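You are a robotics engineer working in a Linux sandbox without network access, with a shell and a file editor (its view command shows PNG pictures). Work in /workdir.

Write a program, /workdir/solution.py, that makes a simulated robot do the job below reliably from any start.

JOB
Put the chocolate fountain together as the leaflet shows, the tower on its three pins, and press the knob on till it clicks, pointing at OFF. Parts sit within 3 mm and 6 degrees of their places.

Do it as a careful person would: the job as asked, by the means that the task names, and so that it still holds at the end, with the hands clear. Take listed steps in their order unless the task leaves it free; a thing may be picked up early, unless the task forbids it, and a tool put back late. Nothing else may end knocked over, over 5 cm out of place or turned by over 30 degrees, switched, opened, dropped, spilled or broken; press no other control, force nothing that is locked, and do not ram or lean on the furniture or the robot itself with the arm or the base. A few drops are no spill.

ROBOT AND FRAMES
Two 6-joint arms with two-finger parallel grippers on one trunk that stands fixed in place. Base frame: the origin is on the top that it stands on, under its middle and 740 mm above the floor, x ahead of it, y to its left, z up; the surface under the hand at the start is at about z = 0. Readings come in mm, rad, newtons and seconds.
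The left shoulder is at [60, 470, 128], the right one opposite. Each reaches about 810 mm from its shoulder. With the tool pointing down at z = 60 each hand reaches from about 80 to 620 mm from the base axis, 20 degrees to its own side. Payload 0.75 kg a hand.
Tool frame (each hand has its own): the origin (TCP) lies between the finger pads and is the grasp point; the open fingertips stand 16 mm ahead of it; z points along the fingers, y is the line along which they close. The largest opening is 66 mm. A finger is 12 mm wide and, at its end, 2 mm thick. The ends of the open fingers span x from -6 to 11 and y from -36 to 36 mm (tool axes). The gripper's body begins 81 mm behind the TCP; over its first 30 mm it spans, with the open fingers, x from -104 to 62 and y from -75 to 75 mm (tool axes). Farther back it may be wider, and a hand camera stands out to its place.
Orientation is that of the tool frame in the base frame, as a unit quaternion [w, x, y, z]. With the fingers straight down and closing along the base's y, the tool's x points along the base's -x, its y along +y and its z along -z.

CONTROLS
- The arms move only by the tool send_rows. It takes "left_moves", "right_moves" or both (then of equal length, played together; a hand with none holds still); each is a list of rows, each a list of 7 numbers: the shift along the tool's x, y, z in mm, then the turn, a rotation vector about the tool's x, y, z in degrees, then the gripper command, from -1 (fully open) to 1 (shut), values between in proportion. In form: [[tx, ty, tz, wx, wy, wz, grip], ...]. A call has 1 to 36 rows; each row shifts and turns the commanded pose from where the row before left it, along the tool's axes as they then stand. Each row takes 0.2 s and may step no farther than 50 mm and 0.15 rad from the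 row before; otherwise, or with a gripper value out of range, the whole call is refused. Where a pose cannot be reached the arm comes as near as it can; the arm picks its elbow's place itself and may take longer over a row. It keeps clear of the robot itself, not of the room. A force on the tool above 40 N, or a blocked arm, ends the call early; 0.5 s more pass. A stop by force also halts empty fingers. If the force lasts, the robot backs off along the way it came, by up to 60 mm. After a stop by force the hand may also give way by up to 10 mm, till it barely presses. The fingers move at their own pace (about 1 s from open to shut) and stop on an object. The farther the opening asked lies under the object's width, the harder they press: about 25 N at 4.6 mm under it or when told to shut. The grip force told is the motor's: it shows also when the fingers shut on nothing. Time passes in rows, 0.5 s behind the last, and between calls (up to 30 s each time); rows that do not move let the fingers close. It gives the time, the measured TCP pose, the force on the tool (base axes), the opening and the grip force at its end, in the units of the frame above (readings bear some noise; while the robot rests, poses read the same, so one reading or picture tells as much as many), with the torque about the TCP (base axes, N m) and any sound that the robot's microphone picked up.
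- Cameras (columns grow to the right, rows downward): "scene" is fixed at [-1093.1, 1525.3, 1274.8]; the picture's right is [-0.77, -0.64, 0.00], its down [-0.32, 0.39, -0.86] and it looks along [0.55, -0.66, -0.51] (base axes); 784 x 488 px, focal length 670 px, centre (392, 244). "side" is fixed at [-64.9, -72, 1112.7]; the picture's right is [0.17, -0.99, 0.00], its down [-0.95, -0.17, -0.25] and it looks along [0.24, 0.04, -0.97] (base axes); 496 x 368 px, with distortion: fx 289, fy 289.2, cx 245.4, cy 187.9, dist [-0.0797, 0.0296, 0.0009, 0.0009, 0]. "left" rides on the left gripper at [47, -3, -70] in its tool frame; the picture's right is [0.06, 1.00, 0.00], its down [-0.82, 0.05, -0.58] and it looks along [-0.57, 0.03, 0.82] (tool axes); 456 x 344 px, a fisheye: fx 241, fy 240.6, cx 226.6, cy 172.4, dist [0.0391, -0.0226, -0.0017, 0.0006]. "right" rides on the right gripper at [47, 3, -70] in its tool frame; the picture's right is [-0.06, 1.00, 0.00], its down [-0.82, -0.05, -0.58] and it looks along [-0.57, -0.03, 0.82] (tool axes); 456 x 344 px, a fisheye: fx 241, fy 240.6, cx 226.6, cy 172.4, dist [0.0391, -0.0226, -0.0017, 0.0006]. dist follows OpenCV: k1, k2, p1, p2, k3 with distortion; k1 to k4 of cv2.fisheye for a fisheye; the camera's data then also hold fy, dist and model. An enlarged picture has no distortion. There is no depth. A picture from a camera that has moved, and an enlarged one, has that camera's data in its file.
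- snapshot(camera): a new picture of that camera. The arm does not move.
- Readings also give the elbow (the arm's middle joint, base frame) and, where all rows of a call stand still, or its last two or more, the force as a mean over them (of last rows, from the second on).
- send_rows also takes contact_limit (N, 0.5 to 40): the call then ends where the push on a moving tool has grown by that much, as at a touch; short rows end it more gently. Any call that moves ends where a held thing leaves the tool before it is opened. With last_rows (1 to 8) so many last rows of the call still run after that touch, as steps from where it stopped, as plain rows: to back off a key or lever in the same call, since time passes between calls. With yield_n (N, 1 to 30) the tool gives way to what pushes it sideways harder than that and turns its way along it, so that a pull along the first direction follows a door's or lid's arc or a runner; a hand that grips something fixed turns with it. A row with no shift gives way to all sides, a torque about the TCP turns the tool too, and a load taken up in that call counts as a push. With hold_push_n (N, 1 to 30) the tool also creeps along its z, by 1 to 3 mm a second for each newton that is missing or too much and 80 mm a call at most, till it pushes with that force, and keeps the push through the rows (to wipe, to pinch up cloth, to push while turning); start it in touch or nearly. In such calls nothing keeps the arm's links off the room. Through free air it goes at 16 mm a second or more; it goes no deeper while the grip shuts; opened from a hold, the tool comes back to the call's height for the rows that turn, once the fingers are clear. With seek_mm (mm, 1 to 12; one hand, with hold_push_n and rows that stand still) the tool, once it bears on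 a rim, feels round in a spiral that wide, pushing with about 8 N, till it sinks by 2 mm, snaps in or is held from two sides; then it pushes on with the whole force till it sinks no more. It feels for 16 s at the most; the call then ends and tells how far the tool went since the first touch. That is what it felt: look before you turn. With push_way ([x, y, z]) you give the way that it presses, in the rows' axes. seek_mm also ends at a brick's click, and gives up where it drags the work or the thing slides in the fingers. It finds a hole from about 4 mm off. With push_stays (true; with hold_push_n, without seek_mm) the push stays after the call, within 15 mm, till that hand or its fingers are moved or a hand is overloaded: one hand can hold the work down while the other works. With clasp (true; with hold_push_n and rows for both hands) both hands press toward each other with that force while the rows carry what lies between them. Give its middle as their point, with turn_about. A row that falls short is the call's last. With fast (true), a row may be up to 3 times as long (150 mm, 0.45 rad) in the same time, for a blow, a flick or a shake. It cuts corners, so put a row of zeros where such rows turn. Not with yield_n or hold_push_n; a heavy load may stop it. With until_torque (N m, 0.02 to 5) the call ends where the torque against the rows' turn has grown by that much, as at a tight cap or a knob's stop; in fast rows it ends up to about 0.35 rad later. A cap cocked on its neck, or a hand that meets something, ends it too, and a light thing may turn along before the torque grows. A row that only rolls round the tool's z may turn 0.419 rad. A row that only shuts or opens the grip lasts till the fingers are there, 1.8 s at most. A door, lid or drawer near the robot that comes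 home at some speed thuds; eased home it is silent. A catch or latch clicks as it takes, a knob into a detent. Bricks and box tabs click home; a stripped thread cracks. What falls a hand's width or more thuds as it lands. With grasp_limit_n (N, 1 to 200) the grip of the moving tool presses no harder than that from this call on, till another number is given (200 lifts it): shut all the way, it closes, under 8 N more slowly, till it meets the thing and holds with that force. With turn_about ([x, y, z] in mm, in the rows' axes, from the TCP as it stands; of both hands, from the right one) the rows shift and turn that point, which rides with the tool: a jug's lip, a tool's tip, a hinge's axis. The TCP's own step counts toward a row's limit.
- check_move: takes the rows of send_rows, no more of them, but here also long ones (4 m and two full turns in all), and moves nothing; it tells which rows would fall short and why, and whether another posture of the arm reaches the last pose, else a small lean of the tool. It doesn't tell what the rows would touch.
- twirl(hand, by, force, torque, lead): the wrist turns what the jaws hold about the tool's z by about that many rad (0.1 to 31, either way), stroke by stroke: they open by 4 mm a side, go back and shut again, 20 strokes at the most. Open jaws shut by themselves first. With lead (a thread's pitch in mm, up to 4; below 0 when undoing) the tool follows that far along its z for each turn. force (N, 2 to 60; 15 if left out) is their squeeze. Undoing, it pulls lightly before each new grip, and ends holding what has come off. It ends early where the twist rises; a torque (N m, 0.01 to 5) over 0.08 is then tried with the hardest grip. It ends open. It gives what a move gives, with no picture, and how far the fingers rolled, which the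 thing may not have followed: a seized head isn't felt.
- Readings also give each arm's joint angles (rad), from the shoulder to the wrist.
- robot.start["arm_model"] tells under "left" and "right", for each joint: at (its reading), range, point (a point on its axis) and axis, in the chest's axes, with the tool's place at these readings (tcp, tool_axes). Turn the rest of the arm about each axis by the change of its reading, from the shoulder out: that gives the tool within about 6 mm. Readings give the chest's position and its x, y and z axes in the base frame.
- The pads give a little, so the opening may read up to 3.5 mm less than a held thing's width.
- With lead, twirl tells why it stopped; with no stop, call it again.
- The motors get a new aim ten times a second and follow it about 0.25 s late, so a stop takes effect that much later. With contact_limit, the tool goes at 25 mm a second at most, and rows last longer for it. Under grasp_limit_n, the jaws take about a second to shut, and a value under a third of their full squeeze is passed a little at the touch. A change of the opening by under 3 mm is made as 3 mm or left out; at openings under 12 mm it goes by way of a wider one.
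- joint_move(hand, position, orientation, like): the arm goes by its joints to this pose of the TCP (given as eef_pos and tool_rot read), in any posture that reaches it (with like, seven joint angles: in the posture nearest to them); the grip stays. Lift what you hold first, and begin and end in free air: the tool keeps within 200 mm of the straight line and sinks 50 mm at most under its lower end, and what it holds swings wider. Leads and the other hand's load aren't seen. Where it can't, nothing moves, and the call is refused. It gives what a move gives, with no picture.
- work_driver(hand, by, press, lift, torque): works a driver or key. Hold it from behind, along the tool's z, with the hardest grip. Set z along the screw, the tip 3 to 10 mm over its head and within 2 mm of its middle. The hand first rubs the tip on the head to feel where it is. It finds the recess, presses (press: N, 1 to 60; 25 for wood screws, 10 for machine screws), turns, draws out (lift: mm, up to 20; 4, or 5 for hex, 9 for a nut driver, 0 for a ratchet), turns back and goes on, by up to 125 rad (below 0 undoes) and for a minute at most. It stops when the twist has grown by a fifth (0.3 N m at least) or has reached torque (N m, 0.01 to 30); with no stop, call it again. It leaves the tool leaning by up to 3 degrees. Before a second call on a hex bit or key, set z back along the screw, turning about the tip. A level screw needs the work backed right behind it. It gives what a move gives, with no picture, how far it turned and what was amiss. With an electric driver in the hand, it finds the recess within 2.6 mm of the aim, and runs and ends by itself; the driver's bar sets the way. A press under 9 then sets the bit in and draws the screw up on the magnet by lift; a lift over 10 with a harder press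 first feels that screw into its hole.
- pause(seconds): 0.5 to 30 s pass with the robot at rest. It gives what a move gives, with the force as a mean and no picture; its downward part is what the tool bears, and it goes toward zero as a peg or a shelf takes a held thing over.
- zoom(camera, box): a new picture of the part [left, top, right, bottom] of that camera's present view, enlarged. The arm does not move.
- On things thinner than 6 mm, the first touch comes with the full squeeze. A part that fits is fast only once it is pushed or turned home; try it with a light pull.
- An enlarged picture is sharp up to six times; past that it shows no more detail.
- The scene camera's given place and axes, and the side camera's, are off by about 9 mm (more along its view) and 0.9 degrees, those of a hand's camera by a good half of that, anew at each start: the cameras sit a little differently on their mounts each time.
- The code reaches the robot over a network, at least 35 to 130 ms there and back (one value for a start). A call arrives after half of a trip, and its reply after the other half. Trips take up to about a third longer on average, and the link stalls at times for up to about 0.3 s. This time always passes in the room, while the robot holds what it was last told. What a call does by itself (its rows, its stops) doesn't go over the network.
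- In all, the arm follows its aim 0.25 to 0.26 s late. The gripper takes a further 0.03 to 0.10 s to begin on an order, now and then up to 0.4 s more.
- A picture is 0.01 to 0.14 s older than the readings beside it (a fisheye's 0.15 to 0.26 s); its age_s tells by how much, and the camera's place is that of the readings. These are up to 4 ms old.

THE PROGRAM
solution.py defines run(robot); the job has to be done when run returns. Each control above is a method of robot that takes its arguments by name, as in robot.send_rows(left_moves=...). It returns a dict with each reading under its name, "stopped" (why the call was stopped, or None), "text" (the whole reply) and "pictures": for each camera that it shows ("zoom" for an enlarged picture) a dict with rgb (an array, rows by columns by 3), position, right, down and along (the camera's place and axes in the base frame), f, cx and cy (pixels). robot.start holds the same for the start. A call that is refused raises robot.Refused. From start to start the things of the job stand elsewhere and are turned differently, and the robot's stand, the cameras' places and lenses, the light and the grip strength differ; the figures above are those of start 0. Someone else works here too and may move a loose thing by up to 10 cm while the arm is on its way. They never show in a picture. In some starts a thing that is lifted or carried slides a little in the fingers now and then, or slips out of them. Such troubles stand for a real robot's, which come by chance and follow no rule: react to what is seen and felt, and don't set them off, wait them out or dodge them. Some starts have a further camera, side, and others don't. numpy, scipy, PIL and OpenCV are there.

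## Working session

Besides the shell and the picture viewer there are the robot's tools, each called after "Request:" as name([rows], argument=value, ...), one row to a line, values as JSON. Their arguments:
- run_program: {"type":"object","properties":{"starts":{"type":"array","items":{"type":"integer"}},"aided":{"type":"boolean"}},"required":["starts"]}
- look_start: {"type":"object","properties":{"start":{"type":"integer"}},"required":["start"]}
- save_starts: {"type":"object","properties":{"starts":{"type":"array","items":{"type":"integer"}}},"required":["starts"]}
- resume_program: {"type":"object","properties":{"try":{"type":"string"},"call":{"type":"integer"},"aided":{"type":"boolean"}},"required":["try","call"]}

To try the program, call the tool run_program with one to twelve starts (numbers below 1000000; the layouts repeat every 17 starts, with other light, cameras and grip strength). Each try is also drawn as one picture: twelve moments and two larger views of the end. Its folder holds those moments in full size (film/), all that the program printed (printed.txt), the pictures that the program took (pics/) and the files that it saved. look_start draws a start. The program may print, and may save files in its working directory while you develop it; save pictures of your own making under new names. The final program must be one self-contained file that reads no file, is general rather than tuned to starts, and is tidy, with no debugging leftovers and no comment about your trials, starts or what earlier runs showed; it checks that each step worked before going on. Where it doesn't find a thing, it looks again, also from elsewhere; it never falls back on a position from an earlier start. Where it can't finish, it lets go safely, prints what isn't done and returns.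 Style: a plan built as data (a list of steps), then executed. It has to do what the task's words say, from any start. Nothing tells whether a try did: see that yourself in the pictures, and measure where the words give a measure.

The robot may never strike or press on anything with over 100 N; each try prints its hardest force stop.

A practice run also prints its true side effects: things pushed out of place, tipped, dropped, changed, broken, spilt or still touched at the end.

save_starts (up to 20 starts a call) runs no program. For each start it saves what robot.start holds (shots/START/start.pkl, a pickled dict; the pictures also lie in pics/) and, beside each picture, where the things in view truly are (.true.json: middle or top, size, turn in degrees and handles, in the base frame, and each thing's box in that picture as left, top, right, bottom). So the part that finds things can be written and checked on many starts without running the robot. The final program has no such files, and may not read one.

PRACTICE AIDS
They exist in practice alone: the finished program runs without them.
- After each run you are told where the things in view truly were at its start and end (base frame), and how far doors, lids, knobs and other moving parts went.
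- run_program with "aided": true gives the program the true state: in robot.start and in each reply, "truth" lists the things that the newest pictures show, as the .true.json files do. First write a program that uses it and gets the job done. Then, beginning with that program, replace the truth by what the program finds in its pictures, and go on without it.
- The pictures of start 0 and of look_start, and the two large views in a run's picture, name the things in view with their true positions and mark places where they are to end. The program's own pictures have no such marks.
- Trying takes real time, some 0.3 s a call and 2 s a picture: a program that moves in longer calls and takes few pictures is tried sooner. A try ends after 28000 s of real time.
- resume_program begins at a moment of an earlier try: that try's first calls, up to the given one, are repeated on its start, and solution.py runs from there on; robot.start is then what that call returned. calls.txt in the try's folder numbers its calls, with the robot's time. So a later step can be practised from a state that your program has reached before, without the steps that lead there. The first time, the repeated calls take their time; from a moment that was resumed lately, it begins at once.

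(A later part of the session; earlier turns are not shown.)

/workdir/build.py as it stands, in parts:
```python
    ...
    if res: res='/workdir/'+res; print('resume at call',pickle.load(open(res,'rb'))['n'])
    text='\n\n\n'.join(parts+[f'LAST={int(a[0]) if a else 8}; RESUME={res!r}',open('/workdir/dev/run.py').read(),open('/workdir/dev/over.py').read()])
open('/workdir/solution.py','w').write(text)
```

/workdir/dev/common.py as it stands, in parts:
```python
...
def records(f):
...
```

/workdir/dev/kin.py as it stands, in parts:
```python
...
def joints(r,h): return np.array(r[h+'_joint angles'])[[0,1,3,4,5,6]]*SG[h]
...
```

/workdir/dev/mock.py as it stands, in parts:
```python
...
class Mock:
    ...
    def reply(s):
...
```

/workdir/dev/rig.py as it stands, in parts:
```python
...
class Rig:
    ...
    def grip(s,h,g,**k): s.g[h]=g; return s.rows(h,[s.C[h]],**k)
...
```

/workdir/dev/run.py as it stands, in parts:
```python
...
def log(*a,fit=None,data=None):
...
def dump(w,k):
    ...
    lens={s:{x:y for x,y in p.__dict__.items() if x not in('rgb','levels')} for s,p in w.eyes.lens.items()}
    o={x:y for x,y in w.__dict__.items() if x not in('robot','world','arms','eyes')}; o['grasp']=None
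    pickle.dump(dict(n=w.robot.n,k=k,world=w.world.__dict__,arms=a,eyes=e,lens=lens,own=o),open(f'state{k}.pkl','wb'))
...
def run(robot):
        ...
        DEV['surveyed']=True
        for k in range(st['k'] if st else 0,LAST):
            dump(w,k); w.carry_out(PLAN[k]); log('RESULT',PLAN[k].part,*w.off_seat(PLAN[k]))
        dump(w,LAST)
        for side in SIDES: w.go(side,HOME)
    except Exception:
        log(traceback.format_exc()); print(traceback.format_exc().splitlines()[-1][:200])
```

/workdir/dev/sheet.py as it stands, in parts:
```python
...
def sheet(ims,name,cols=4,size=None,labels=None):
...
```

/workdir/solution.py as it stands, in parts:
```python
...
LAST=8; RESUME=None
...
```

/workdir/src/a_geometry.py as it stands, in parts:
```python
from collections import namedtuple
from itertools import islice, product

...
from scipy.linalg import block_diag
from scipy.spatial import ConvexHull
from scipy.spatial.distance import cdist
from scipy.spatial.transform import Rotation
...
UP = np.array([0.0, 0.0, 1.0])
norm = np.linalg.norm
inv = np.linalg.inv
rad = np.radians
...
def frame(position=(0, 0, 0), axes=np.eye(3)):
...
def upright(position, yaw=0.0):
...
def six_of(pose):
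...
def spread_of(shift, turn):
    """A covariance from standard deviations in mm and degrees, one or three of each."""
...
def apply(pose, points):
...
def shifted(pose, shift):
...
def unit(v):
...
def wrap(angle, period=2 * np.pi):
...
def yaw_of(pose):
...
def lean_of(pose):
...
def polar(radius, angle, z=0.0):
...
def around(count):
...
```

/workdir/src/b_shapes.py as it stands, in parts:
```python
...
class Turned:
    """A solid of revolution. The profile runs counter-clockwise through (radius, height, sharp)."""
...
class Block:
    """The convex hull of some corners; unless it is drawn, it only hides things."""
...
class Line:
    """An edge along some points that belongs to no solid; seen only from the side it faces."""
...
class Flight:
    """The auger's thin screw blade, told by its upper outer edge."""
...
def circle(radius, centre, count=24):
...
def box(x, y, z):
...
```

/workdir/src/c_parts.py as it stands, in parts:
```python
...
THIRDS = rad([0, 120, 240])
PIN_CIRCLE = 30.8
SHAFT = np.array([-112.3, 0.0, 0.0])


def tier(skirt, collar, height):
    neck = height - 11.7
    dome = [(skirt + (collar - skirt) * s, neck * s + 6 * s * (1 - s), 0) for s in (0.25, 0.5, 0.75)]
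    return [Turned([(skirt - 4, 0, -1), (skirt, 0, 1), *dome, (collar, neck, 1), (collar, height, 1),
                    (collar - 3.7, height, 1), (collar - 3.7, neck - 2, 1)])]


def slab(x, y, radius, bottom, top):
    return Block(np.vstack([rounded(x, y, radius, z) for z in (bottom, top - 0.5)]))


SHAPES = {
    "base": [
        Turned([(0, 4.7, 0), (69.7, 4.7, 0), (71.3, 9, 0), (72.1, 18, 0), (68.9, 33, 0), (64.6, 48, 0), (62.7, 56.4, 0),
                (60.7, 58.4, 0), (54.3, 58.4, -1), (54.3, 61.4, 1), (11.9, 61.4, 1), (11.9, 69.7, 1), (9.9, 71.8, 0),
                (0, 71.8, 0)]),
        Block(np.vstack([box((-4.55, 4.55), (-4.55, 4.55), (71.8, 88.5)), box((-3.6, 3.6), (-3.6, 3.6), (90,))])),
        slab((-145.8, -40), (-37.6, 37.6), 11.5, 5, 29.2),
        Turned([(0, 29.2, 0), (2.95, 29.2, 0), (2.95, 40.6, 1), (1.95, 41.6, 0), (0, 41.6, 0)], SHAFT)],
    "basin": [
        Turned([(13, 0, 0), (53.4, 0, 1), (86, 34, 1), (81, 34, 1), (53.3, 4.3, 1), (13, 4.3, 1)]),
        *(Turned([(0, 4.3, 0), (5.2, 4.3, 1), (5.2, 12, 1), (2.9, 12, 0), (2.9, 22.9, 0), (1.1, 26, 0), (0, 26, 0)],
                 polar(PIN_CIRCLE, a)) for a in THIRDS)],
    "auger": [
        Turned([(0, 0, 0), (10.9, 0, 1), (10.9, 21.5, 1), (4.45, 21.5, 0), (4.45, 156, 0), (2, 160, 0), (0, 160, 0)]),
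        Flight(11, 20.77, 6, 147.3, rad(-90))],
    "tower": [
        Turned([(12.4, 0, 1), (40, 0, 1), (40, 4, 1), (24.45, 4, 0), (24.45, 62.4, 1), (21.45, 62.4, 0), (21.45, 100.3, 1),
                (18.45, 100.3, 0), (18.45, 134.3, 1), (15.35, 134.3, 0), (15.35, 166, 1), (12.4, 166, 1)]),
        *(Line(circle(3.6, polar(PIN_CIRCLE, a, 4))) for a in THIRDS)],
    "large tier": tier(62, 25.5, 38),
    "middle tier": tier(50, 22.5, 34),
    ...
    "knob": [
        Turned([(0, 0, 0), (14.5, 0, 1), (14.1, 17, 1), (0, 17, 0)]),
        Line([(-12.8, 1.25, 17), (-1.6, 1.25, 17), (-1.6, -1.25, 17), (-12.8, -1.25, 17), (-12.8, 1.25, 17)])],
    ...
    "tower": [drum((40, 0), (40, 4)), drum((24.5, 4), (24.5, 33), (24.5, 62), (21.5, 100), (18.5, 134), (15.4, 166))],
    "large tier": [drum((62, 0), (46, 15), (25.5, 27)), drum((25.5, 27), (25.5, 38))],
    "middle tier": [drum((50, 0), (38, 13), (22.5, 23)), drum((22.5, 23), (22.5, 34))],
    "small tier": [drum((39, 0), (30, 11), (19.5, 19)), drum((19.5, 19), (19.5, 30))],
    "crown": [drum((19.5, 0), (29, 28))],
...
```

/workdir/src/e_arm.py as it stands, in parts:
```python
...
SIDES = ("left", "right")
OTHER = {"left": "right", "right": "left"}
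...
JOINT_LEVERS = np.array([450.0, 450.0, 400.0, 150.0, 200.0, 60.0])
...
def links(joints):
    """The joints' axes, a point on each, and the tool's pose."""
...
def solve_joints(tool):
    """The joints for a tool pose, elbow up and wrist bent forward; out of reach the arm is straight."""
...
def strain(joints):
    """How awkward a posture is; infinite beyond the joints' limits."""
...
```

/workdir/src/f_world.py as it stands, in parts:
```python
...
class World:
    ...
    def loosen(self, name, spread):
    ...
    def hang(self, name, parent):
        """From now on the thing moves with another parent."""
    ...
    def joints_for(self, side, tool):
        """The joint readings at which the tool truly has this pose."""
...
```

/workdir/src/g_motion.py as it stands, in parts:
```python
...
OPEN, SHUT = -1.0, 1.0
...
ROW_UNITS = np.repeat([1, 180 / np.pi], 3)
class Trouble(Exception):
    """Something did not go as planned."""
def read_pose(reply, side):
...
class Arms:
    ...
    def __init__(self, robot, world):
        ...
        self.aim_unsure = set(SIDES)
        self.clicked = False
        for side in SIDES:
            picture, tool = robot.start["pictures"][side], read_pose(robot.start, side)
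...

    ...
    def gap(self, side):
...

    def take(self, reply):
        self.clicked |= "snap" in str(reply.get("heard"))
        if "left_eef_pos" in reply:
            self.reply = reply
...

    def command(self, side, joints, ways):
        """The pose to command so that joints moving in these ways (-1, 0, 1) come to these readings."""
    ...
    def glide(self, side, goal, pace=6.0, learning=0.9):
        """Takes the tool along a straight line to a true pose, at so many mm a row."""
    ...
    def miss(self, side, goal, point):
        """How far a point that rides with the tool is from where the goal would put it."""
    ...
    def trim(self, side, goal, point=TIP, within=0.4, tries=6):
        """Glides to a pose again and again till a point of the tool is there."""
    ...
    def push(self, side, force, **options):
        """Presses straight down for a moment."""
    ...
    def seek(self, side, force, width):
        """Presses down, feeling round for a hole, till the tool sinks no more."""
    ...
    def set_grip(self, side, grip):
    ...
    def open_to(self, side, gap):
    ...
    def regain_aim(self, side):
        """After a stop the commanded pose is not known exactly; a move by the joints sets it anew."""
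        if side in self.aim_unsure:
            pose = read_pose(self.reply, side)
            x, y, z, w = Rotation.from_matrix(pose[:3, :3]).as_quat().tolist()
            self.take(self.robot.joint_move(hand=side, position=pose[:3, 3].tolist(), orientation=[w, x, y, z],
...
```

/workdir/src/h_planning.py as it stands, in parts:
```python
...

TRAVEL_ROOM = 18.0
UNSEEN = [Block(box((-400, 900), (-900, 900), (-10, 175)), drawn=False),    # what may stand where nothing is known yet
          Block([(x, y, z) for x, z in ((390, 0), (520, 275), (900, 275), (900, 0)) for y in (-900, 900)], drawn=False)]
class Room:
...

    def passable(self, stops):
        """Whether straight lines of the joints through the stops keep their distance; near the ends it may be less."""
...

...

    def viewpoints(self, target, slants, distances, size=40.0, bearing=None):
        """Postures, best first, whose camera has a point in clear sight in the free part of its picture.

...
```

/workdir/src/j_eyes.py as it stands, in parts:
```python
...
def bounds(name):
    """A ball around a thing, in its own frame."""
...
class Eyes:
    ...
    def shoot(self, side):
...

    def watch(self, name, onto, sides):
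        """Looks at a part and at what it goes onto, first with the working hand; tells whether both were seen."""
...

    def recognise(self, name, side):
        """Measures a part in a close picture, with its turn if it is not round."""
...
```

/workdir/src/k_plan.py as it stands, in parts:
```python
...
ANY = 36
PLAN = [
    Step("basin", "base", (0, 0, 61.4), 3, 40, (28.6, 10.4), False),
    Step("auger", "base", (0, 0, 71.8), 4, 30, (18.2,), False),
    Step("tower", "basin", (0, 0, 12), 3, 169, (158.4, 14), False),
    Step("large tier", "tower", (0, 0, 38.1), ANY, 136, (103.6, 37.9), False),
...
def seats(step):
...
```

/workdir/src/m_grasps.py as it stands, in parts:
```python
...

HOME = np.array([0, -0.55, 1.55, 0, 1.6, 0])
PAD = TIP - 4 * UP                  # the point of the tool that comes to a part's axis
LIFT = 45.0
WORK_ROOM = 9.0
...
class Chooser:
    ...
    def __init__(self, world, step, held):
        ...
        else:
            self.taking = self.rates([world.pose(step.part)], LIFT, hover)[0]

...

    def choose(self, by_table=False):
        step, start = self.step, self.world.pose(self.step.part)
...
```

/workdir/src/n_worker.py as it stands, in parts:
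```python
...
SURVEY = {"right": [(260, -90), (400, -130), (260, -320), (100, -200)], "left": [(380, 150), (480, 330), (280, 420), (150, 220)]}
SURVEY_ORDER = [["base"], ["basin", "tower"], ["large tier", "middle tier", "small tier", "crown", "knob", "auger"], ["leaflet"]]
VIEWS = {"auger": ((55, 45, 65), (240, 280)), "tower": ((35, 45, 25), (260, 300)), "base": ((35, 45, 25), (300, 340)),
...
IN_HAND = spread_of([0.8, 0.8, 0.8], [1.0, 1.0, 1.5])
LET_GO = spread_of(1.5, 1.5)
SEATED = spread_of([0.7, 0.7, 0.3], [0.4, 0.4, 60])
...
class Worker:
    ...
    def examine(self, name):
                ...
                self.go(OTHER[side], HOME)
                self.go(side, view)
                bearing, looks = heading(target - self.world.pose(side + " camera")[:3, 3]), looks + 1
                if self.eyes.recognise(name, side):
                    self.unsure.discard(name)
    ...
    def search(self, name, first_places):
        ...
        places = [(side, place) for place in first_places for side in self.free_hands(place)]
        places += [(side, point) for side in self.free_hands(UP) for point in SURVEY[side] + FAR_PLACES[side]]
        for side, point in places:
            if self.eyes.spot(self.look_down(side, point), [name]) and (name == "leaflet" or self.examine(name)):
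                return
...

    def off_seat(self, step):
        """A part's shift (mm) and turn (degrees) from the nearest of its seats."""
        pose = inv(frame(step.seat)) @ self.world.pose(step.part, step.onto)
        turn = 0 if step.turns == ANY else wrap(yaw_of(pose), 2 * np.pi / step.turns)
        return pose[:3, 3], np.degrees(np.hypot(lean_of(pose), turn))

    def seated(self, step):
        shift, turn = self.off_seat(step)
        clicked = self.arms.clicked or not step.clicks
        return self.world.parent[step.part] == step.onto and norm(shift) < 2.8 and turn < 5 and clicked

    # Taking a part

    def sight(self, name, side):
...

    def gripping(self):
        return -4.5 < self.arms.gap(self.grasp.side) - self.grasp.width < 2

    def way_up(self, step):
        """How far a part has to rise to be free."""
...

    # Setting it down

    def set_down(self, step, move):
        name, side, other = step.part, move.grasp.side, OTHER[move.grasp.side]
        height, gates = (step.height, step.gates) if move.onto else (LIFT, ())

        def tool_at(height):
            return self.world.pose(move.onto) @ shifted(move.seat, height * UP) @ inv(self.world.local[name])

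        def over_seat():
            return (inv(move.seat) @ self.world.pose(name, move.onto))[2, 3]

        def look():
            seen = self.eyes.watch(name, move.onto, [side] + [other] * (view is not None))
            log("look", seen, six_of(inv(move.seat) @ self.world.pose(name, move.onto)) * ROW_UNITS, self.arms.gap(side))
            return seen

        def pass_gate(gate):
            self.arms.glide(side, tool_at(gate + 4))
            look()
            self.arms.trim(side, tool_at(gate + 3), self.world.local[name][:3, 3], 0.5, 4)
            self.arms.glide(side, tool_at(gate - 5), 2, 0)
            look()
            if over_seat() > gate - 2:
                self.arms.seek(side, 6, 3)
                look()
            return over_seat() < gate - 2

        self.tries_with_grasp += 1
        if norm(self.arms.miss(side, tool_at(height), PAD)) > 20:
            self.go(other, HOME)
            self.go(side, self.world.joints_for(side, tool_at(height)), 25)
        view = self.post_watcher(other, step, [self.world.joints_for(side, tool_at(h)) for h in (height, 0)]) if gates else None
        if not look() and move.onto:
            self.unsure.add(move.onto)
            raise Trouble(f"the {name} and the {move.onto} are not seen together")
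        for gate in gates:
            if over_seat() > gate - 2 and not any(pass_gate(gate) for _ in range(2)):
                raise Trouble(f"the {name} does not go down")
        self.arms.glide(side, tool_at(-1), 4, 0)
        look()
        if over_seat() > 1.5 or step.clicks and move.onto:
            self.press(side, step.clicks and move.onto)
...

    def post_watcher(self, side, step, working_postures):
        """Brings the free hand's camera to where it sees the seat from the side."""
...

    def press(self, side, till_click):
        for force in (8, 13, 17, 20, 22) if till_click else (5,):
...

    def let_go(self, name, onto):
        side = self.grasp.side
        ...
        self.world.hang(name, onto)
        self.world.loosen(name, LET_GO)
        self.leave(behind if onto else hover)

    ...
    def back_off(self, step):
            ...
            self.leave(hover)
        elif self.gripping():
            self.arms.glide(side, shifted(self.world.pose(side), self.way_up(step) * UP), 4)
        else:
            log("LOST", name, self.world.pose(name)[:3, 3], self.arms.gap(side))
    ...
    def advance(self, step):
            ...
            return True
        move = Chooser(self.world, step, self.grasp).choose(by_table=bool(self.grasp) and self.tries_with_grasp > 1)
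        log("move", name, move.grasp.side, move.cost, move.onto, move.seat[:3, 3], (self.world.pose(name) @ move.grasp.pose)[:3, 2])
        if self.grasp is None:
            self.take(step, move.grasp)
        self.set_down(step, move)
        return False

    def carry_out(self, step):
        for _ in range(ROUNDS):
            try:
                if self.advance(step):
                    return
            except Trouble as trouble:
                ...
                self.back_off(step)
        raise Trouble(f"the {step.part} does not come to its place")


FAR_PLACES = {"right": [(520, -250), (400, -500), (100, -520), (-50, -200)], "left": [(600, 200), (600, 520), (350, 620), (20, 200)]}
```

View /workdir/v/a.png

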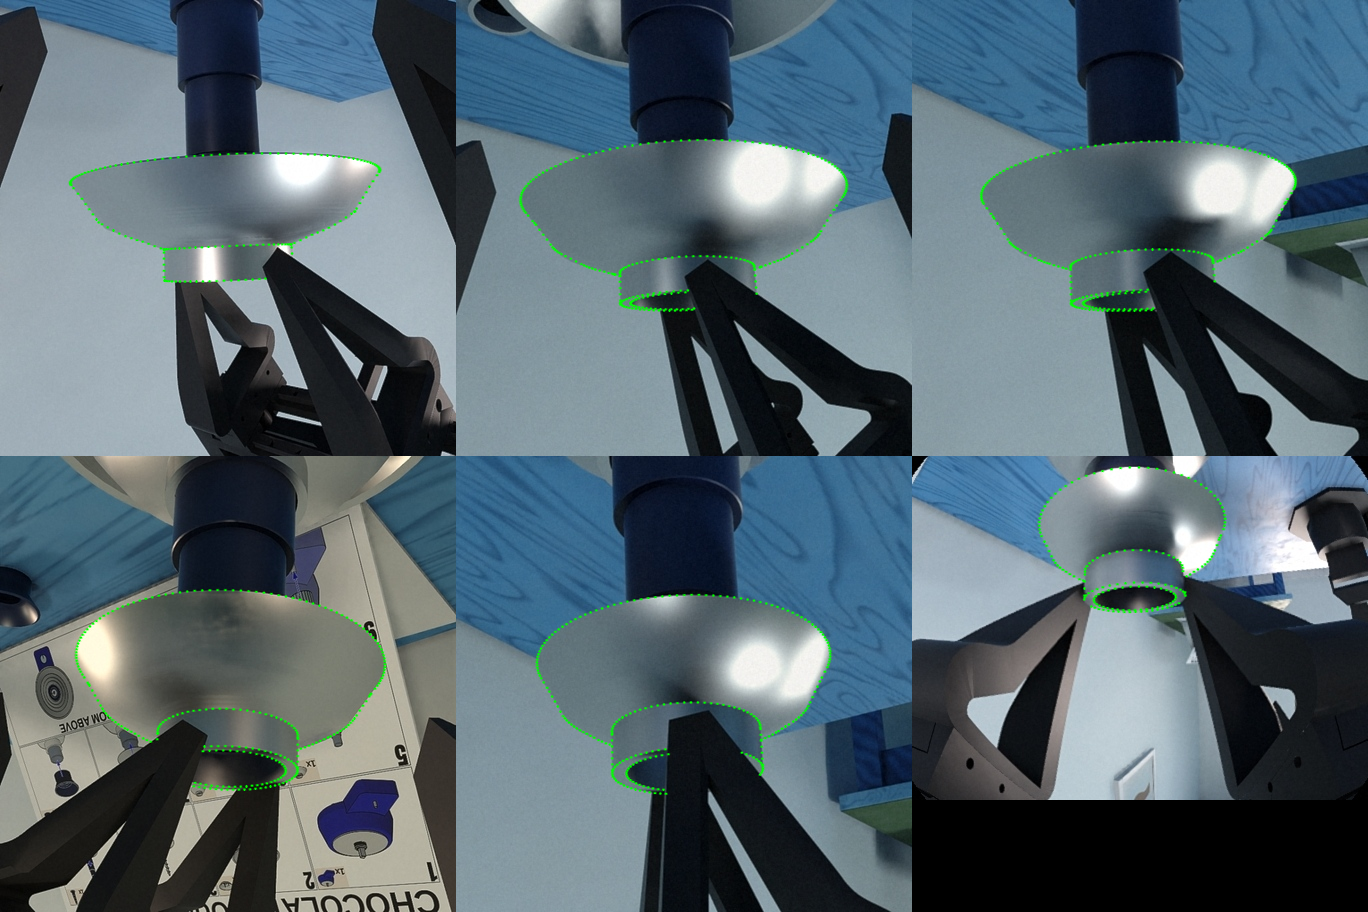

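```bash
cd /workdir && cat > dev/ed.py <<'E'
def sub(f,a,b):
    f='/workdir/'+(f if '/' in f else __import__('glob').glob(f'/workdir/src/{f}_*.py')[0][9:]); s=open(f).read(); assert s.count(a)==1,(f,s.count(a),a); open(f,'w').write(s.replace(a,b))
def between(f,a,b,new):
    f='/workdir/'+(f if '/' in f else __import__('glob').glob(f'/workdir/src/{f}_*.py')[0][9:]); s=open(f).read(); i=s.index(a); j=s.index(b,i) if b else len(s); open(f,'w').write(s[:i]+new+s[j:])
E
cd dev && python - <<'E'
from ed import *
between('c','def tier(','def slab','''def tier(skirt, collar, height):
    neck = height - 11.5
    return [Turned([(skirt - 4, 0, -1), (skirt, 0.65, 1), (0.67 * skirt + 0.33 * collar, 0.655 * neck, 0), (collar, neck, 1),
                    (collar, height, 1), (collar - 3.73, height, 1), (collar - 3.73, neck - 2, 1)])]


''')
between('c','    "base": [\n        Turned','    "large tier": tier','''    "base": [
        Turned([(0, 6, 0), (70.4, 6, 0), (70.9, 9, 0), (72.1, 18, 0), (68.1, 33, 0), (64.3, 48, 0), (62.7, 54.6, 0),
                (60.7, 57.8, 0), (54.3, 57.8, -1), (54.3, 60.7, 1), (11.85, 60.7, 1), (11.85, 69.75, 1), (9.9, 72, 0),
                (0, 72, 0)]),
        Block(np.vstack([box((-4.47, 4.47), (-4.47, 4.47), (72, 88.7)), box((-3.6, 3.6), (-3.6, 3.6), (90,))])),
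        slab((-145.9, -40), (-37.85, 37.85), 11.8, 5.25, 28.2),
        Turned([(0, 29.2, 0), (2.88, 29.2, 0), (2.88, 40.7, 1), (1.95, 41.7, 0), (0, 41.7, 0)], SHAFT)],
    "basin": [
        Turned([(13, 0, 0), (54.2, 0, 1), (86, 33.7, 1), (80.8, 34, 1), (53.3, 4, 1), (13, 4, 1)]),
        *(Turned([(0, 4, 0), (5.1, 4, 1), (5.1, 12.2, 1), (2.65, 12.2, 0), (2.65, 23.1, 0), (0.5, 25.8, 0), (0, 25.8, 0)],
                 polar(PIN_CIRCLE, a)) for a in THIRDS)],
    "auger": [
        Turned([(0, 0, 0), (10.9, 0, 1), (10.9, 21.3, 1), (4.47, 21.3, 0), (4.47, 155.5, 0), (1.25, 160, 0), (0, 160, 0)]),
        Flight(11, 20.57, 6, 147.3, rad(-90))],
    "tower": [
        Turned([(12.4, 0, 1), (40, 0, 1), (40, 4, 1), (24.25, 4, 0), (24.25, 62.3, 1), (21.3, 62.3, 0), (21.3, 100.2, 1),
                (18.3, 100.2, 0), (18.3, 134.3, 1), (15.35, 134.3, 0), (15.35, 166, 1), (12.4, 166, 1)]),
        *(Line(circle(3.6, polar(PIN_CIRCLE, a, 4))) for a in THIRDS)],
''')
between('c','        Turned([(0, 0, 0), (14.5','}\n\nSTAND_H','''        Turned([(0, 0, 0), (14.55, 0, 1), (14.8, 13, 0), (14.2, 17, 1), (0, 17, 0)]),
        Line([(-13.9, 1.25, 17.5), (-2.1, 1.25, 17.5), (-2.1, -1.25, 17.5), (-13.9, -1.25, 17.5), (-13.9, 1.25, 17.5)])],
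''')
sub('c','SHAFT = np.array([-112.3,','SHAFT = np.array([-112.1,')
sub('c','(62, 0), (46, 15)','(62, 0), (50, 17.5)'); sub('c','(50, 0), (38, 13)','(50, 0), (41, 15)'); sub('c','(39, 0), (30, 11)','(39, 0), (32.5, 12)')
sub('k','(0, 0, 61.4)','(0, 0, 61.8)'); sub('k','(0, 0, 71.8)','(0, 0, 72.0)'); sub('k','(0, 0, 12)','(0, 0, 11.9)')
sub('a','from scipy.spatial import ConvexHull\n','from scipy.sparse.csgraph import dijkstra\nfrom scipy.spatial import ConvexHull\n')
between('h','    def passable(','    def viewpoints(','''    def passable(self, start, goal):
        """Whether a straight line of the joints keeps its distance; near the ends it may be less."""
        path = np.linspace(start, goal, int(np.abs((goal - start) * JOINT_LEVERS).sum() / 20) + 2)
        run = np.linspace(0, norm((goal - start) * JOINT_LEVERS), len(path))
        first, last = self.room(path[[0, -1]])
        wanted = np.minimum(TRAVEL_ROOM, np.minimum(first - 1 + 0.1 * run, last - 1 + 0.1 * run[::-1]))
        return all((self.room(path[k::4]) >= wanted[k::4]).all() for k in range(min(4, len(path))))

    def exits(self, joints):
        """Postures above, behind and around one, to go by."""
        tool = links(joints)[2]
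        back = -unit(tool[:3, 3] * [1, 1, 0])
        shifts = [up * UP + way * back for up, way in ((50, 0), (110, 0), (110, 60), (190, 20), (190, 120), (280, 100))]
        shifts += [polar(reach, a, up) for reach, up in ((45, 10), (90, 70)) for a in around(8)] + [-70 * tool[:3, 2]]
        return [solve_joints(shifted(tool, shift)) for shift in shifts]

    def route(self, goal):
        """The stops of a clear way from the present joints to a goal; legs are checked as the shortest way needs them."""
        start = self.world.joints[self.side]
        if self.passable(start, goal):
            return [goal]
        detours = np.random.default_rng(0).normal([0, -0.45, 0, 0, 0, 0], [0.35, 0.25, 0.3, 0.3, 0.3, 0.3], (30, 6)) + (start + goal) / 2
        stops = np.array([stop for stop in (*self.exits(start), *self.exits(goal), *detours, HOME) if strain(stop) < np.inf])
        stops = np.vstack([start, goal, stops[self.room(stops) > TRAVEL_ROOM]])
        lengths, clear = cdist(stops * JOINT_LEVERS, stops * JOINT_LEVERS) + 100, set()
        while True:
            distances, onward = dijkstra(lengths, indices=1, return_predecessors=True)
            if distances[0] == np.inf:
                raise Trouble(f"no clear way for the {self.side} arm")
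            way = [0]
            while way[-1] != 1:
                leg = way[-1], onward[way[-1]]
                if leg not in clear and not self.passable(*stops[list(leg)]):
                    lengths[leg] = lengths[leg[::-1]] = np.inf
                    break
                clear.add(leg)
                way.append(leg[1])
            else:
                return stops[way[1:]]

''')
sub('m','HOME = np.array([0, -0.55, 1.55, 0, 1.6, 0])\n','')
sub('h','TRAVEL_ROOM = 18.0\n','HOME = np.array([0, -0.55, 1.55, 0, 1.6, 0])\nTRAVEL_ROOM = 18.0\n')
sub('g','''            pose = read_pose(self.reply, side)
            x, y''','''            pose = self.command(side, self.world.joints[side], np.zeros(6))
            x, y''')
between('j','    def watch(','    def recognise','''    def watch(self, name, marks, sides):
        """Looks at a part and at some marks near it, first with the working hand; tells whether it and a mark were seen."""
        seen = set()
        middle, radius = bounds(name)
        for side in sides:
            own = side == sides[0]
            picture = self.shoot(side).picture if own else self.close_up(side, apply(self.world.pose(name), middle / 2), radius + 15)
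            for each in (name, *marks) if own else (*marks, name):
                if self.track(each, side, picture) if self.world.parent[each] == side else self.measure(each, side, [picture]):
                    seen.add(each)
        return name in seen and (len(seen) > 1 or not marks)

''')
between('n','    def take(self','    def gripping','''    def grip(self, name, grasp):
        side = grasp.side

        def tool():
            return self.world.pose(name) @ grasp.pose

        away = behind if self.world.parent[name] else hover
        self.go(OTHER[side], HOME)
        self.go(side, self.world.joints_for(side, away(tool())))
        self.arms.open_to(side, grasp.opening)
        self.sight(name, side)
        self.grasp, self.tries_with_grasp = grasp, 0
        self.arms.glide(side, tool() + 0.35 * (away(tool()) - tool()))
        self.sight(name, side)
        self.arms.glide(side, tool(), 4)
        self.arms.trim(side, tool(), PAD, 0.7, 3)
        self.sight(name, side)
        self.arms.trim(side, tool(), PAD, 1.2, 2)
        self.arms.set_grip(side, SHUT)
        log("gap", name, self.arms.gap(side), grasp.width)
        if not self.gripping():
            raise Trouble(f"the fingers missed the {name}")
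        self.world.hang(name, side)
        self.world.loosen(name, IN_HAND)

    def lift(self, step):
        """Raises the held part till it is free of the fountain or well over the table."""
        side, shift = self.grasp.side, self.off_seat(step)[0]
        if not self.fast(step):
            rise = step.height - shift[2] if norm(shift[:2]) < 30 else min(LIFT, LIFT + 15 - self.world.pose(step.part)[2, 3])
            self.arms.glide(side, shifted(self.world.pose(side), max(rise, 0) * UP), 5)
        self.eyes.track(step.part, side, self.eyes.portrait(side, step.part))

''')
between('n','    def way_up','    # Setting it','''    def fast(self, step):
        """Whether the part has clicked home; from then on it can only be turned."""
        return step.clicks and self.arms.clicked

''')
between('n','    def set_down','    def post_watcher','''    def set_down(self, step, move):
        name, side, other = step.part, move.grasp.side, OTHER[move.grasp.side]
        height, gates = (step.height, step.gates) if move.onto else (LIFT, ())
        marks = [move.onto] + [each.part for each in PLAN[:PLAN.index(step)] if each.onto == move.onto == "tower"][-1:]
        sides = [side]

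        def tool_at(height):
            return self.world.pose(move.onto) @ shifted(move.seat, height * UP) @ inv(self.world.local[name])

        def over_seat():
            return (inv(move.seat) @ self.world.pose(name, move.onto))[2, 3]

        def look():
            seen = self.eyes.watch(name, marks if move.onto else [], sides)
            log("look", seen, six_of(inv(move.seat) @ self.world.pose(name, move.onto)) * ROW_UNITS, self.arms.gap(side))
            return seen

        def pass_gate(gate):
            if not 0 < over_seat() - gate < 15:
                self.arms.glide(side, tool_at(gate + 5))
                look()
            self.arms.trim(side, tool_at(gate + 3), self.world.local[name][:3, 3], 0.5, 5)
            log("at gate", six_of(inv(move.seat) @ self.world.pose(name, move.onto)) * ROW_UNITS)
            for depth in (4, 7):
                if over_seat() > gate - 3:
                    self.arms.glide(side, tool_at(gate - depth), 2, 0)
            look()
            if over_seat() > gate - 2.5:
                self.arms.seek(side, 6, 3)
                look()
                self.arms.regain_aim(side)
            return over_seat() < gate - 2.5

        self.tries_with_grasp += 1
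        if norm(self.arms.miss(side, tool_at(height), PAD)) > 20:
            self.go(other, HOME)
            self.go(side, self.world.joints_for(side, tool_at(height)), 25)
        if move.onto and self.post_watcher(other, step, [self.world.joints_for(side, tool_at(h)) for h in (height, 0)]):
            sides.append(other)
        if not look() and move.onto:
            self.unsure.add(move.onto)
            raise Trouble(f"the {name} and the {move.onto} are not seen together")
        for gate in gates:
            if over_seat() > gate - 2.5 and not any(pass_gate(gate) for _ in range(2)):
                raise Trouble(f"the {name} does not go down")
        for depth in (0.5, 3):
            if over_seat() > 1:
                self.arms.glide(side, tool_at(-depth), 4, 0)
        look()
        if step.clicks and move.onto:
            self.press(side)
        elif over_seat() > 2:
            self.arms.push(side, 5)
            look()
            if over_seat() > 2.5:
                raise Trouble(f"the {name} does not go home")
        self.let_go(name, move.onto)
        if not look():
            self.unsure.add(name)

''')
sub('n','''            self.go(side, view)
        return view
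''','''            self.go(side, view)
        return view is not None
''')
between('n','    def press(','    def let_go','''    def press(self, side):
        for force in (8, 13, 17, 20, 22):
            if not self.arms.clicked:
                self.arms.push(side, force)
        if not self.arms.clicked:
            raise Trouble("the knob does not click")

    def turn_home(self, step):
        """Turns the gripped knob about its shaft till it points at OFF."""
        name, side = step.part, self.grasp.side
        for _ in range(3):
            self.eyes.watch(name, [step.onto], [side])
            pose, error = self.world.pose(name), yaw_of(self.world.pose(name, step.onto))
            log("turning", np.degrees(error))
            if abs(error) > rad(1):
                self.arms.glide(side, pose @ upright(0 * UP, -error) @ inv(self.world.local[name]), 4, 0)
        self.let_go(name, step.onto)
        self.unsure.add(name)

''')
sub('n','''        self.world.loosen(name, LET_GO)
''','''        self.world.loosen(name, LET_GO)
''')
sub('n','LET_GO = spread_of(1.5, 1.5)','LET_GO = spread_of(1.5, [1.5, 1.5, 4])')
sub('n','''        elif self.gripping():
            self.arms.glide(side, shifted(self.world.pose(side), self.way_up(step) * UP), 4)
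''','''        elif self.gripping():
            self.lift(step)
''')
between('n','        move = Chooser(','    def carry_out','''        move = Chooser(self.world, step, self.grasp).choose(by_table=bool(self.grasp) and self.tries_with_grasp > 1)
        log("move", name, move.grasp.side, move.cost, move.onto, move.seat[:3, 3], (self.world.pose(name) @ move.grasp.pose)[:3, 2])
        if self.grasp is None:
            self.grip(name, move.grasp)
            self.lift(step)
        if self.fast(step):
            self.turn_home(step)
        else:
            self.set_down(step, move)
        return False

''')
between('n','    def off_seat','    # Taking a part','''    def off_seat(self, step):
        """A part's shift (mm), lean and turn (degrees) from the nearest of its seats."""
        pose = inv(frame(step.seat)) @ self.world.pose(step.part, step.onto)
        turn = 0 if step.turns == ANY else abs(wrap(yaw_of(pose), 2 * np.pi / step.turns))
        return pose[:3, 3], np.degrees(lean_of(pose)), np.degrees(turn)

    def seated(self, step):
        shift, lean, turn = self.off_seat(step)
        if step.clicks:
            return self.arms.clicked and self.world.parent[step.part] == step.onto and turn < 2.5
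        return self.world.parent[step.part] == step.onto and norm(shift) < 2.8 and lean < 4 and turn < 5.5

''')
sub('m','self.taking = self.rates([world.pose(step.part)], LIFT, hover)[0]','self.taking = self.rates([world.pose(step.part)], *((step.height, behind) if world.parent[step.part] else (LIFT, hover)))[0]')
sub('dev/run.py',"o['grasp']=None","o['grasp']=None")
E
cd .. && python build.py 8 runs/022_start206/state7.pkl
```

```text
resume at call 309
```

```bash
cd /workdir && sed -i "s/for k in range(st\['k'\] if st else 0,LAST)/for k in range(min(st['k'],7) if st else 0,LAST)/" dev/run.py && python build.py 8 runs/022_start206/state8.pkl
```

```text
resume at call 350
```

Request:
resume_program(try="runs/022_start206", call=350)

```text
start 206: the program ran to its end; ended at 744 s after 21 calls; force stops 0; side effects: none; picture: runs/023_start206/film.png
truly, at the start (base frame, mm): fountain basin middle [280.0, 441.0, 17.0], turned 172.0 degrees; fountain auger middle [553.0, 274.0, 92.0], turned -115.0 degrees; fountain tower middle [459.0, 413.0, 83.0], turned 47.0 degrees; large fountain tier middle [313.0, -31.0, 19.0], turned -77.0 degrees; middle fountain tier middle [569.0, 140.0, 17.0], turned 106.0 degrees; small fountain tier middle [460.0, -11.0, 15.0], turned 57.0 degrees; fountain crown middle [452.0, -204.0, 14.0], turned 49.0 degrees; fountain knob middle [186.0, 228.0, 9.0], turned -91.0 degrees; fountain base middle [373.0, 150.0, 45.0], turned -90.0 degrees; auger stand middle [553.0, 274.0, 13.0], turned -115.0 degrees; leaflet middle [658.0, -216.0, 133.0], turned -86.0 degrees
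truly, at the end (base frame, mm): fountain basin middle [411.0, 149.0, 79.0], turned 151.0 degrees; fountain auger middle [410.0, 149.0, 152.0], turned -89.0 degrees; fountain tower middle [411.0, 149.0, 157.0], turned 32.0 degrees; large fountain tier middle [411.0, 149.0, 131.0], turned -46.0 degrees; middle fountain tier middle [411.0, 149.0, 171.0], turned 157.0 degrees; small fountain tier middle [411.0, 150.0, 207.0], turned 49.0 degrees; fountain crown middle [410.0, 150.0, 242.0], turned 62.0 degrees; fountain knob middle [298.0, 148.0, 39.0], turned -91.0 degrees
```

```bash
cd /workdir && cut -c1-140 runs/023_start206/log.txt
```

```text
350 STATE 7 t 0 cpu 1.15
350 move knob left 2.70 base [-112.1    0.    30.3] [ 0.37 -0.19 -0.91]
354 . measure knob left True 0.57 186 3.50 [-0.45 -0.67 -0.53  0.26  0.84  1.35] #1
356 . measure knob left True 0.64 186 1.80 [ 0.02 -0.14 -0.2   0.29  0.55 -0.31] #2
359 . measure knob left True 0.65 182 1.00 [-0.04 -0.34  0.15 -0.02  0.39  0.02] #3
360 gap knob 26.90 28.60
361 . measure knob left True 0.67 151 0.70 [-0.38  0.37 -0.09  0.39  1.03 -0.61] #4
362 . measure knob left True 0.81 71 0.00 [-0.13  0.04  0.    0.03 -0.01  0.03] #5
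362 . measure base left True 0.75 116 1.20 [ 0.41  0.04 -0.21 -0.11  0.25  0.19] #6
362 turning -4.17
363 REPLY send_rows {'heard': 'pop'}
364 . measure knob left True 0.80 71 0.10 [-0.2   0.06  0.06 -0.05 -0.01 -0.15] #7
364 . measure base left True 0.77 102 1.00 [ 0.46  0.15 -0.16 -0.07  0.18  0.21] #8
364 turning -0.22
365 . measure knob left True 0.80 71 0.10 [-0.16  0.04  0.09 -0.04  0.01 -0.12] #9
365 . measure base left True 0.77 104 0.60 [ 0.15  0.2  -0.23 -0.09  0.15  0.15] #10
365 turning -0.33
366 REPLY send_rows {'heard': 'snap'}
370 . measure knob left True 0.59 201 1.20 [ 0.85 -1.12 -0.52  1.77 -1.13 -0.51] #11
370 RESULT knob [ 0.07 -0.55 -0.1 ] 0.98 0.03
370 STATE 8 t 736.20 cpu 4.44
```

```bash
cd /workdir && tail -14 runs/023_start206/calls.txt; grep -n "^36[2-7]" -A0 runs/023_start206/log.txt | head -0; python - <<'E'
import sys; sys.path.insert(0,'dev')
from common import *
for r in records('/workdir/runs/023_start206/moves.pkl'): print(r['n'],np.degrees(r['path'][-1]-r['read']),np.degrees(r['aim']-r['read']))
E
```

```text
358 715.7 s send_rows
359 715.8 s zoom
360 717.5 s send_rows
361 717.5 s zoom
362 717.8 s snapshot
363 720.3 s send_rows
364 720.4 s snapshot
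365 720.8 s snapshot
366 722.5 s send_rows
367 725.9 s send_rows
368 733.8 s send_rows
369 736.2 s send_rows
370 736.2 s zoom
371 743.5 s send_rows
351 [ 0.31 -0.25 -0.11 -0.13 -0.06  0.15] [ 0.32 -0.6  -0.36 -0.12 -0.13  0.14]
352 [0.05 0.03 0.03 0.04 0.16 0.14] [ 0.05 -0.84 -0.21  0.05 -0.01  0.18]
355 [-0.02 -0.1  -0.06  0.03  0.15 -0.03] [-0.03 -0.99 -0.31  0.08  0.03 -0.09]
357 [ 0.04 -0.04 -0.08  0.21 -0.09  0.18] [ 0.03 -0.92 -0.41  0.21 -0.1   0.18]
358 [ 0.13 -0.01  0.01 -0.41  0.08  0.73] [ 0.16 -0.96 -0.26 -0.42 -0.07  0.77]
363 [-0.03 -0.05  0.03  0.21  0.06 -0.23] [-0.02 -0.96 -0.31  0.12  0.06 -0.15]
367 [-0.02 -0.04 -0.12  0.29  0.06 -0.19] [-0.02 -0.92 -0.44  0.27  0.04 -0.22]
369 [-0.2   0.04 -0.08 -0.02  0.14 -0.32] [-0.17 -0.76 -0.39 -0.09  0.09 -0.23]
371 [ 0.36  0.34 -0.32 -0.36  0.27  0.49] [ 0.31 -0.1  -0.63 -0.34  0.22  0.43]
```

```bash
cd /workdir/dev && python - <<'E'
from common import *
R={r['k']:r for r in records('/workdir/runs/022_start206/fits.pkl')}
ims=[]
for k in (240,244,248): ims.append(cv2.resize(cv2.imread(f'/workdir/runs/022_start206/fits/{k}.jpg')[20:250,120:350,::-1],(500,500),interpolation=cv2.INTER_CUBIC))
for k in (243,247,251): ims.append(cv2.resize(cv2.imread(f'/workdir/runs/022_start206/fits/{k}.jpg')[:,:,::-1],(500,500)))
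sheet(ims,'a',3)
E
```

```text
(no output)
```

View /workdir/v/a.png

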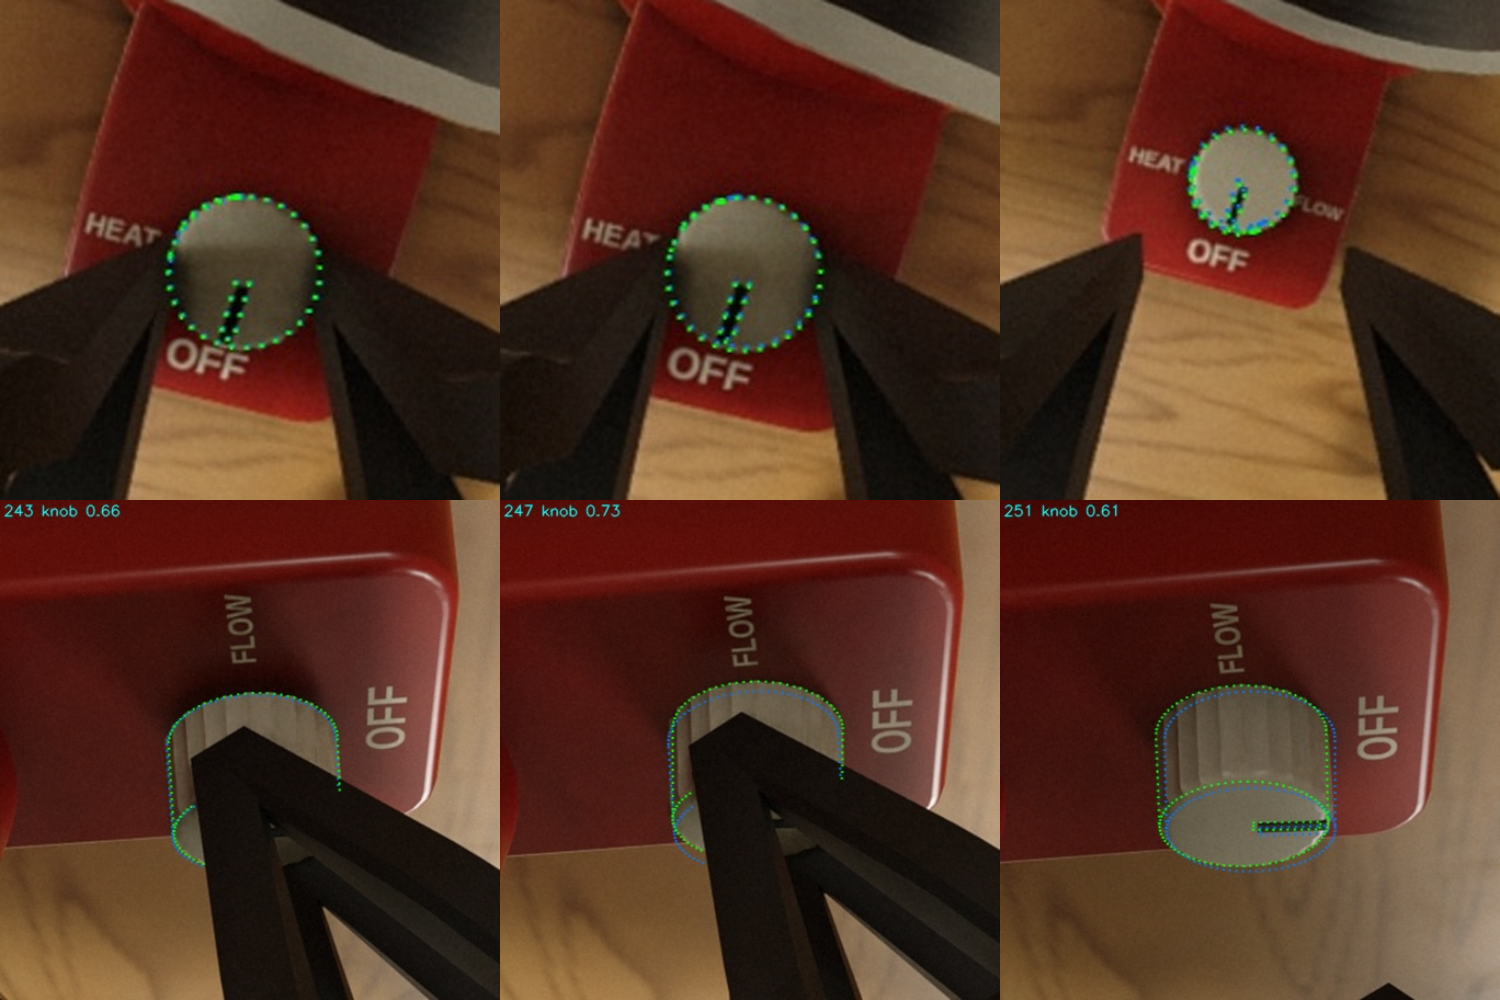

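```bash
cd /workdir && cat > src/z_run.py <<'E'
def run(robot):
    worker = Worker(robot)
    to_do = list(PLAN)
    try:
        worker.survey()
        while to_do:
            worker.carry_out(to_do[0])
            to_do.pop(0)
        to_do = worker.inspect()
    except Exception as error:
        print(f"Giving up: {error}")
    worker.retire(to_do)
    print("Not in place: " + ", ".join(step.part for step in to_do) if to_do else "The fountain is put together.")
E
cd dev && python - <<'E'
from ed import *
sub('g','''        self.clicked |= "snap" in str(reply.get("heard"))
''','''        sounds = str(reply.get("heard"))
        if "snap" in sounds or "pop" in sounds:
            self.clicked = sounds.rfind("snap") > sounds.rfind("pop")
''')
sub('g',"        self.clicked = False\n","        self.clicked = False        # whether the knob was last heard to snap on, not to pop off\n")
sub('j','''picture = self.shoot(side).picture if own else self.close_up(side, apply(self.world.pose(name), middle / 2), radius + 15)''','''picture = self.close_up(side, apply(self.world.pose(name), middle / 2), radius + (30 if own else 15))''')
sub('n','''        raise Trouble(f"the {step.part} does not come to its place")
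''','''        raise Trouble(f"the {step.part} does not come to its place")

    def inspect(self):
        """A last look at the whole fountain; tells the steps that have come undone."""
        for step in PLAN:
            self.world.loosen(step.part, spread_of(1, 1))
        target = apply(self.world.pose("base"), (-30, 0, 130))
        for side in self.free_hands(target):
            view = next(self.room(side).viewpoints(target, (60, 50, 70, 40), (330, 380, 430), 170, 0.0), None)
            if view is not None:
                self.go(side, view)
                picture = self.eyes.close_up(side, target, 150)
                for name in ("base", *(step.part for step in PLAN)):
                    self.eyes.measure(name, side, [picture])
                break
        log("inspect", [np.hstack(self.off_seat(step)).round(1).tolist() for step in PLAN])
        return [step for step in PLAN if not self.seated(step)]

    def retire(self, to_do):
        """Sets down what is still held and brings both hands clear."""
        for step in to_do[:1] * 2:
            with suppress(Trouble, self.robot.Refused):
                self.back_off(step)
                if self.grasp:
                    self.set_down(step, Chooser(self.world, step, self.grasp).set_aside())
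        for side in SIDES * 2:
            with suppress(Trouble, self.robot.Refused):
                self.go(side, HOME)
''')
sub('a','from itertools','from contextlib import suppress\nfrom itertools')
sub('m','''    def choose(self''','''    def set_aside(self):
        """The move that stands the part on the table."""
        for spot in islice(self.spots([{self.grasps[-1].side}]), 10):
            stands = [upright(spot, yaw) for yaw in around(ANY)]
            move = self.best(self.rates(stands, LIFT, hover, np.isfinite(self.taking)), None, stands)
            if move.cost < np.inf:
                return move
        raise Trouble(f"there is no room for the {self.step.part}")

    def choose(self''')
between('n','\n\nFAR_PLACES',None,'')
sub('n','SURVEY_ORDER = ','FAR_PLACES = {"right": [(520, -250), (400, -500), (100, -520), (-50, -200)], "left": [(600, 200), (600, 520), (350, 620), (20, 200)]}\nSURVEY_ORDER = ')
sub('dev/run.py','''        for side in SIDES: w.go(side,HOME)
    except Exception:
        log(traceback.format_exc()); print(traceback.format_exc().splitlines()[-1][:200])''','''        todo=w.inspect() if LAST==8 else []
    except Exception:
        log(traceback.format_exc()); print(traceback.format_exc().splitlines()[-1][:200])
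    if w: w.retire(todo)
    if todo: print('NOT DONE',[s.part for s in todo])''')
sub('dev/run.py',"    try:\n        if st:","    w=None; todo=PLAN\n    try:\n        if st:")
sub('dev/run.py',"dump(w,k); w.carry_out","todo=PLAN[k:]; dump(w,k); w.carry_out")
E
cd .. && cat > dev/s.sh <<'E'
#!/bin/bash
# summary of notable log lines: dev/s.sh RUN
for d in /workdir/runs/$1*; do echo "== $(basename $d)"; grep -E "TROUBLE|LOST|look False|REPLY|Error|missing \[.+\]|turning|RESULT ${R:-knob}${X:+|$X}" $d/log.txt | sed -e 's/; the commanded pose is now the measured one//' -e 's/REPLY send_rows//' -e "s/'stopped': 'stopped in row//" -e "s/the [a-z]* tool went since the first touch/went/" -e 's/it sank and bears again, or is held from two sides/sank/' | cut -c1-${W:-130}; done
E
python build.py
```

```text
(no output)
```

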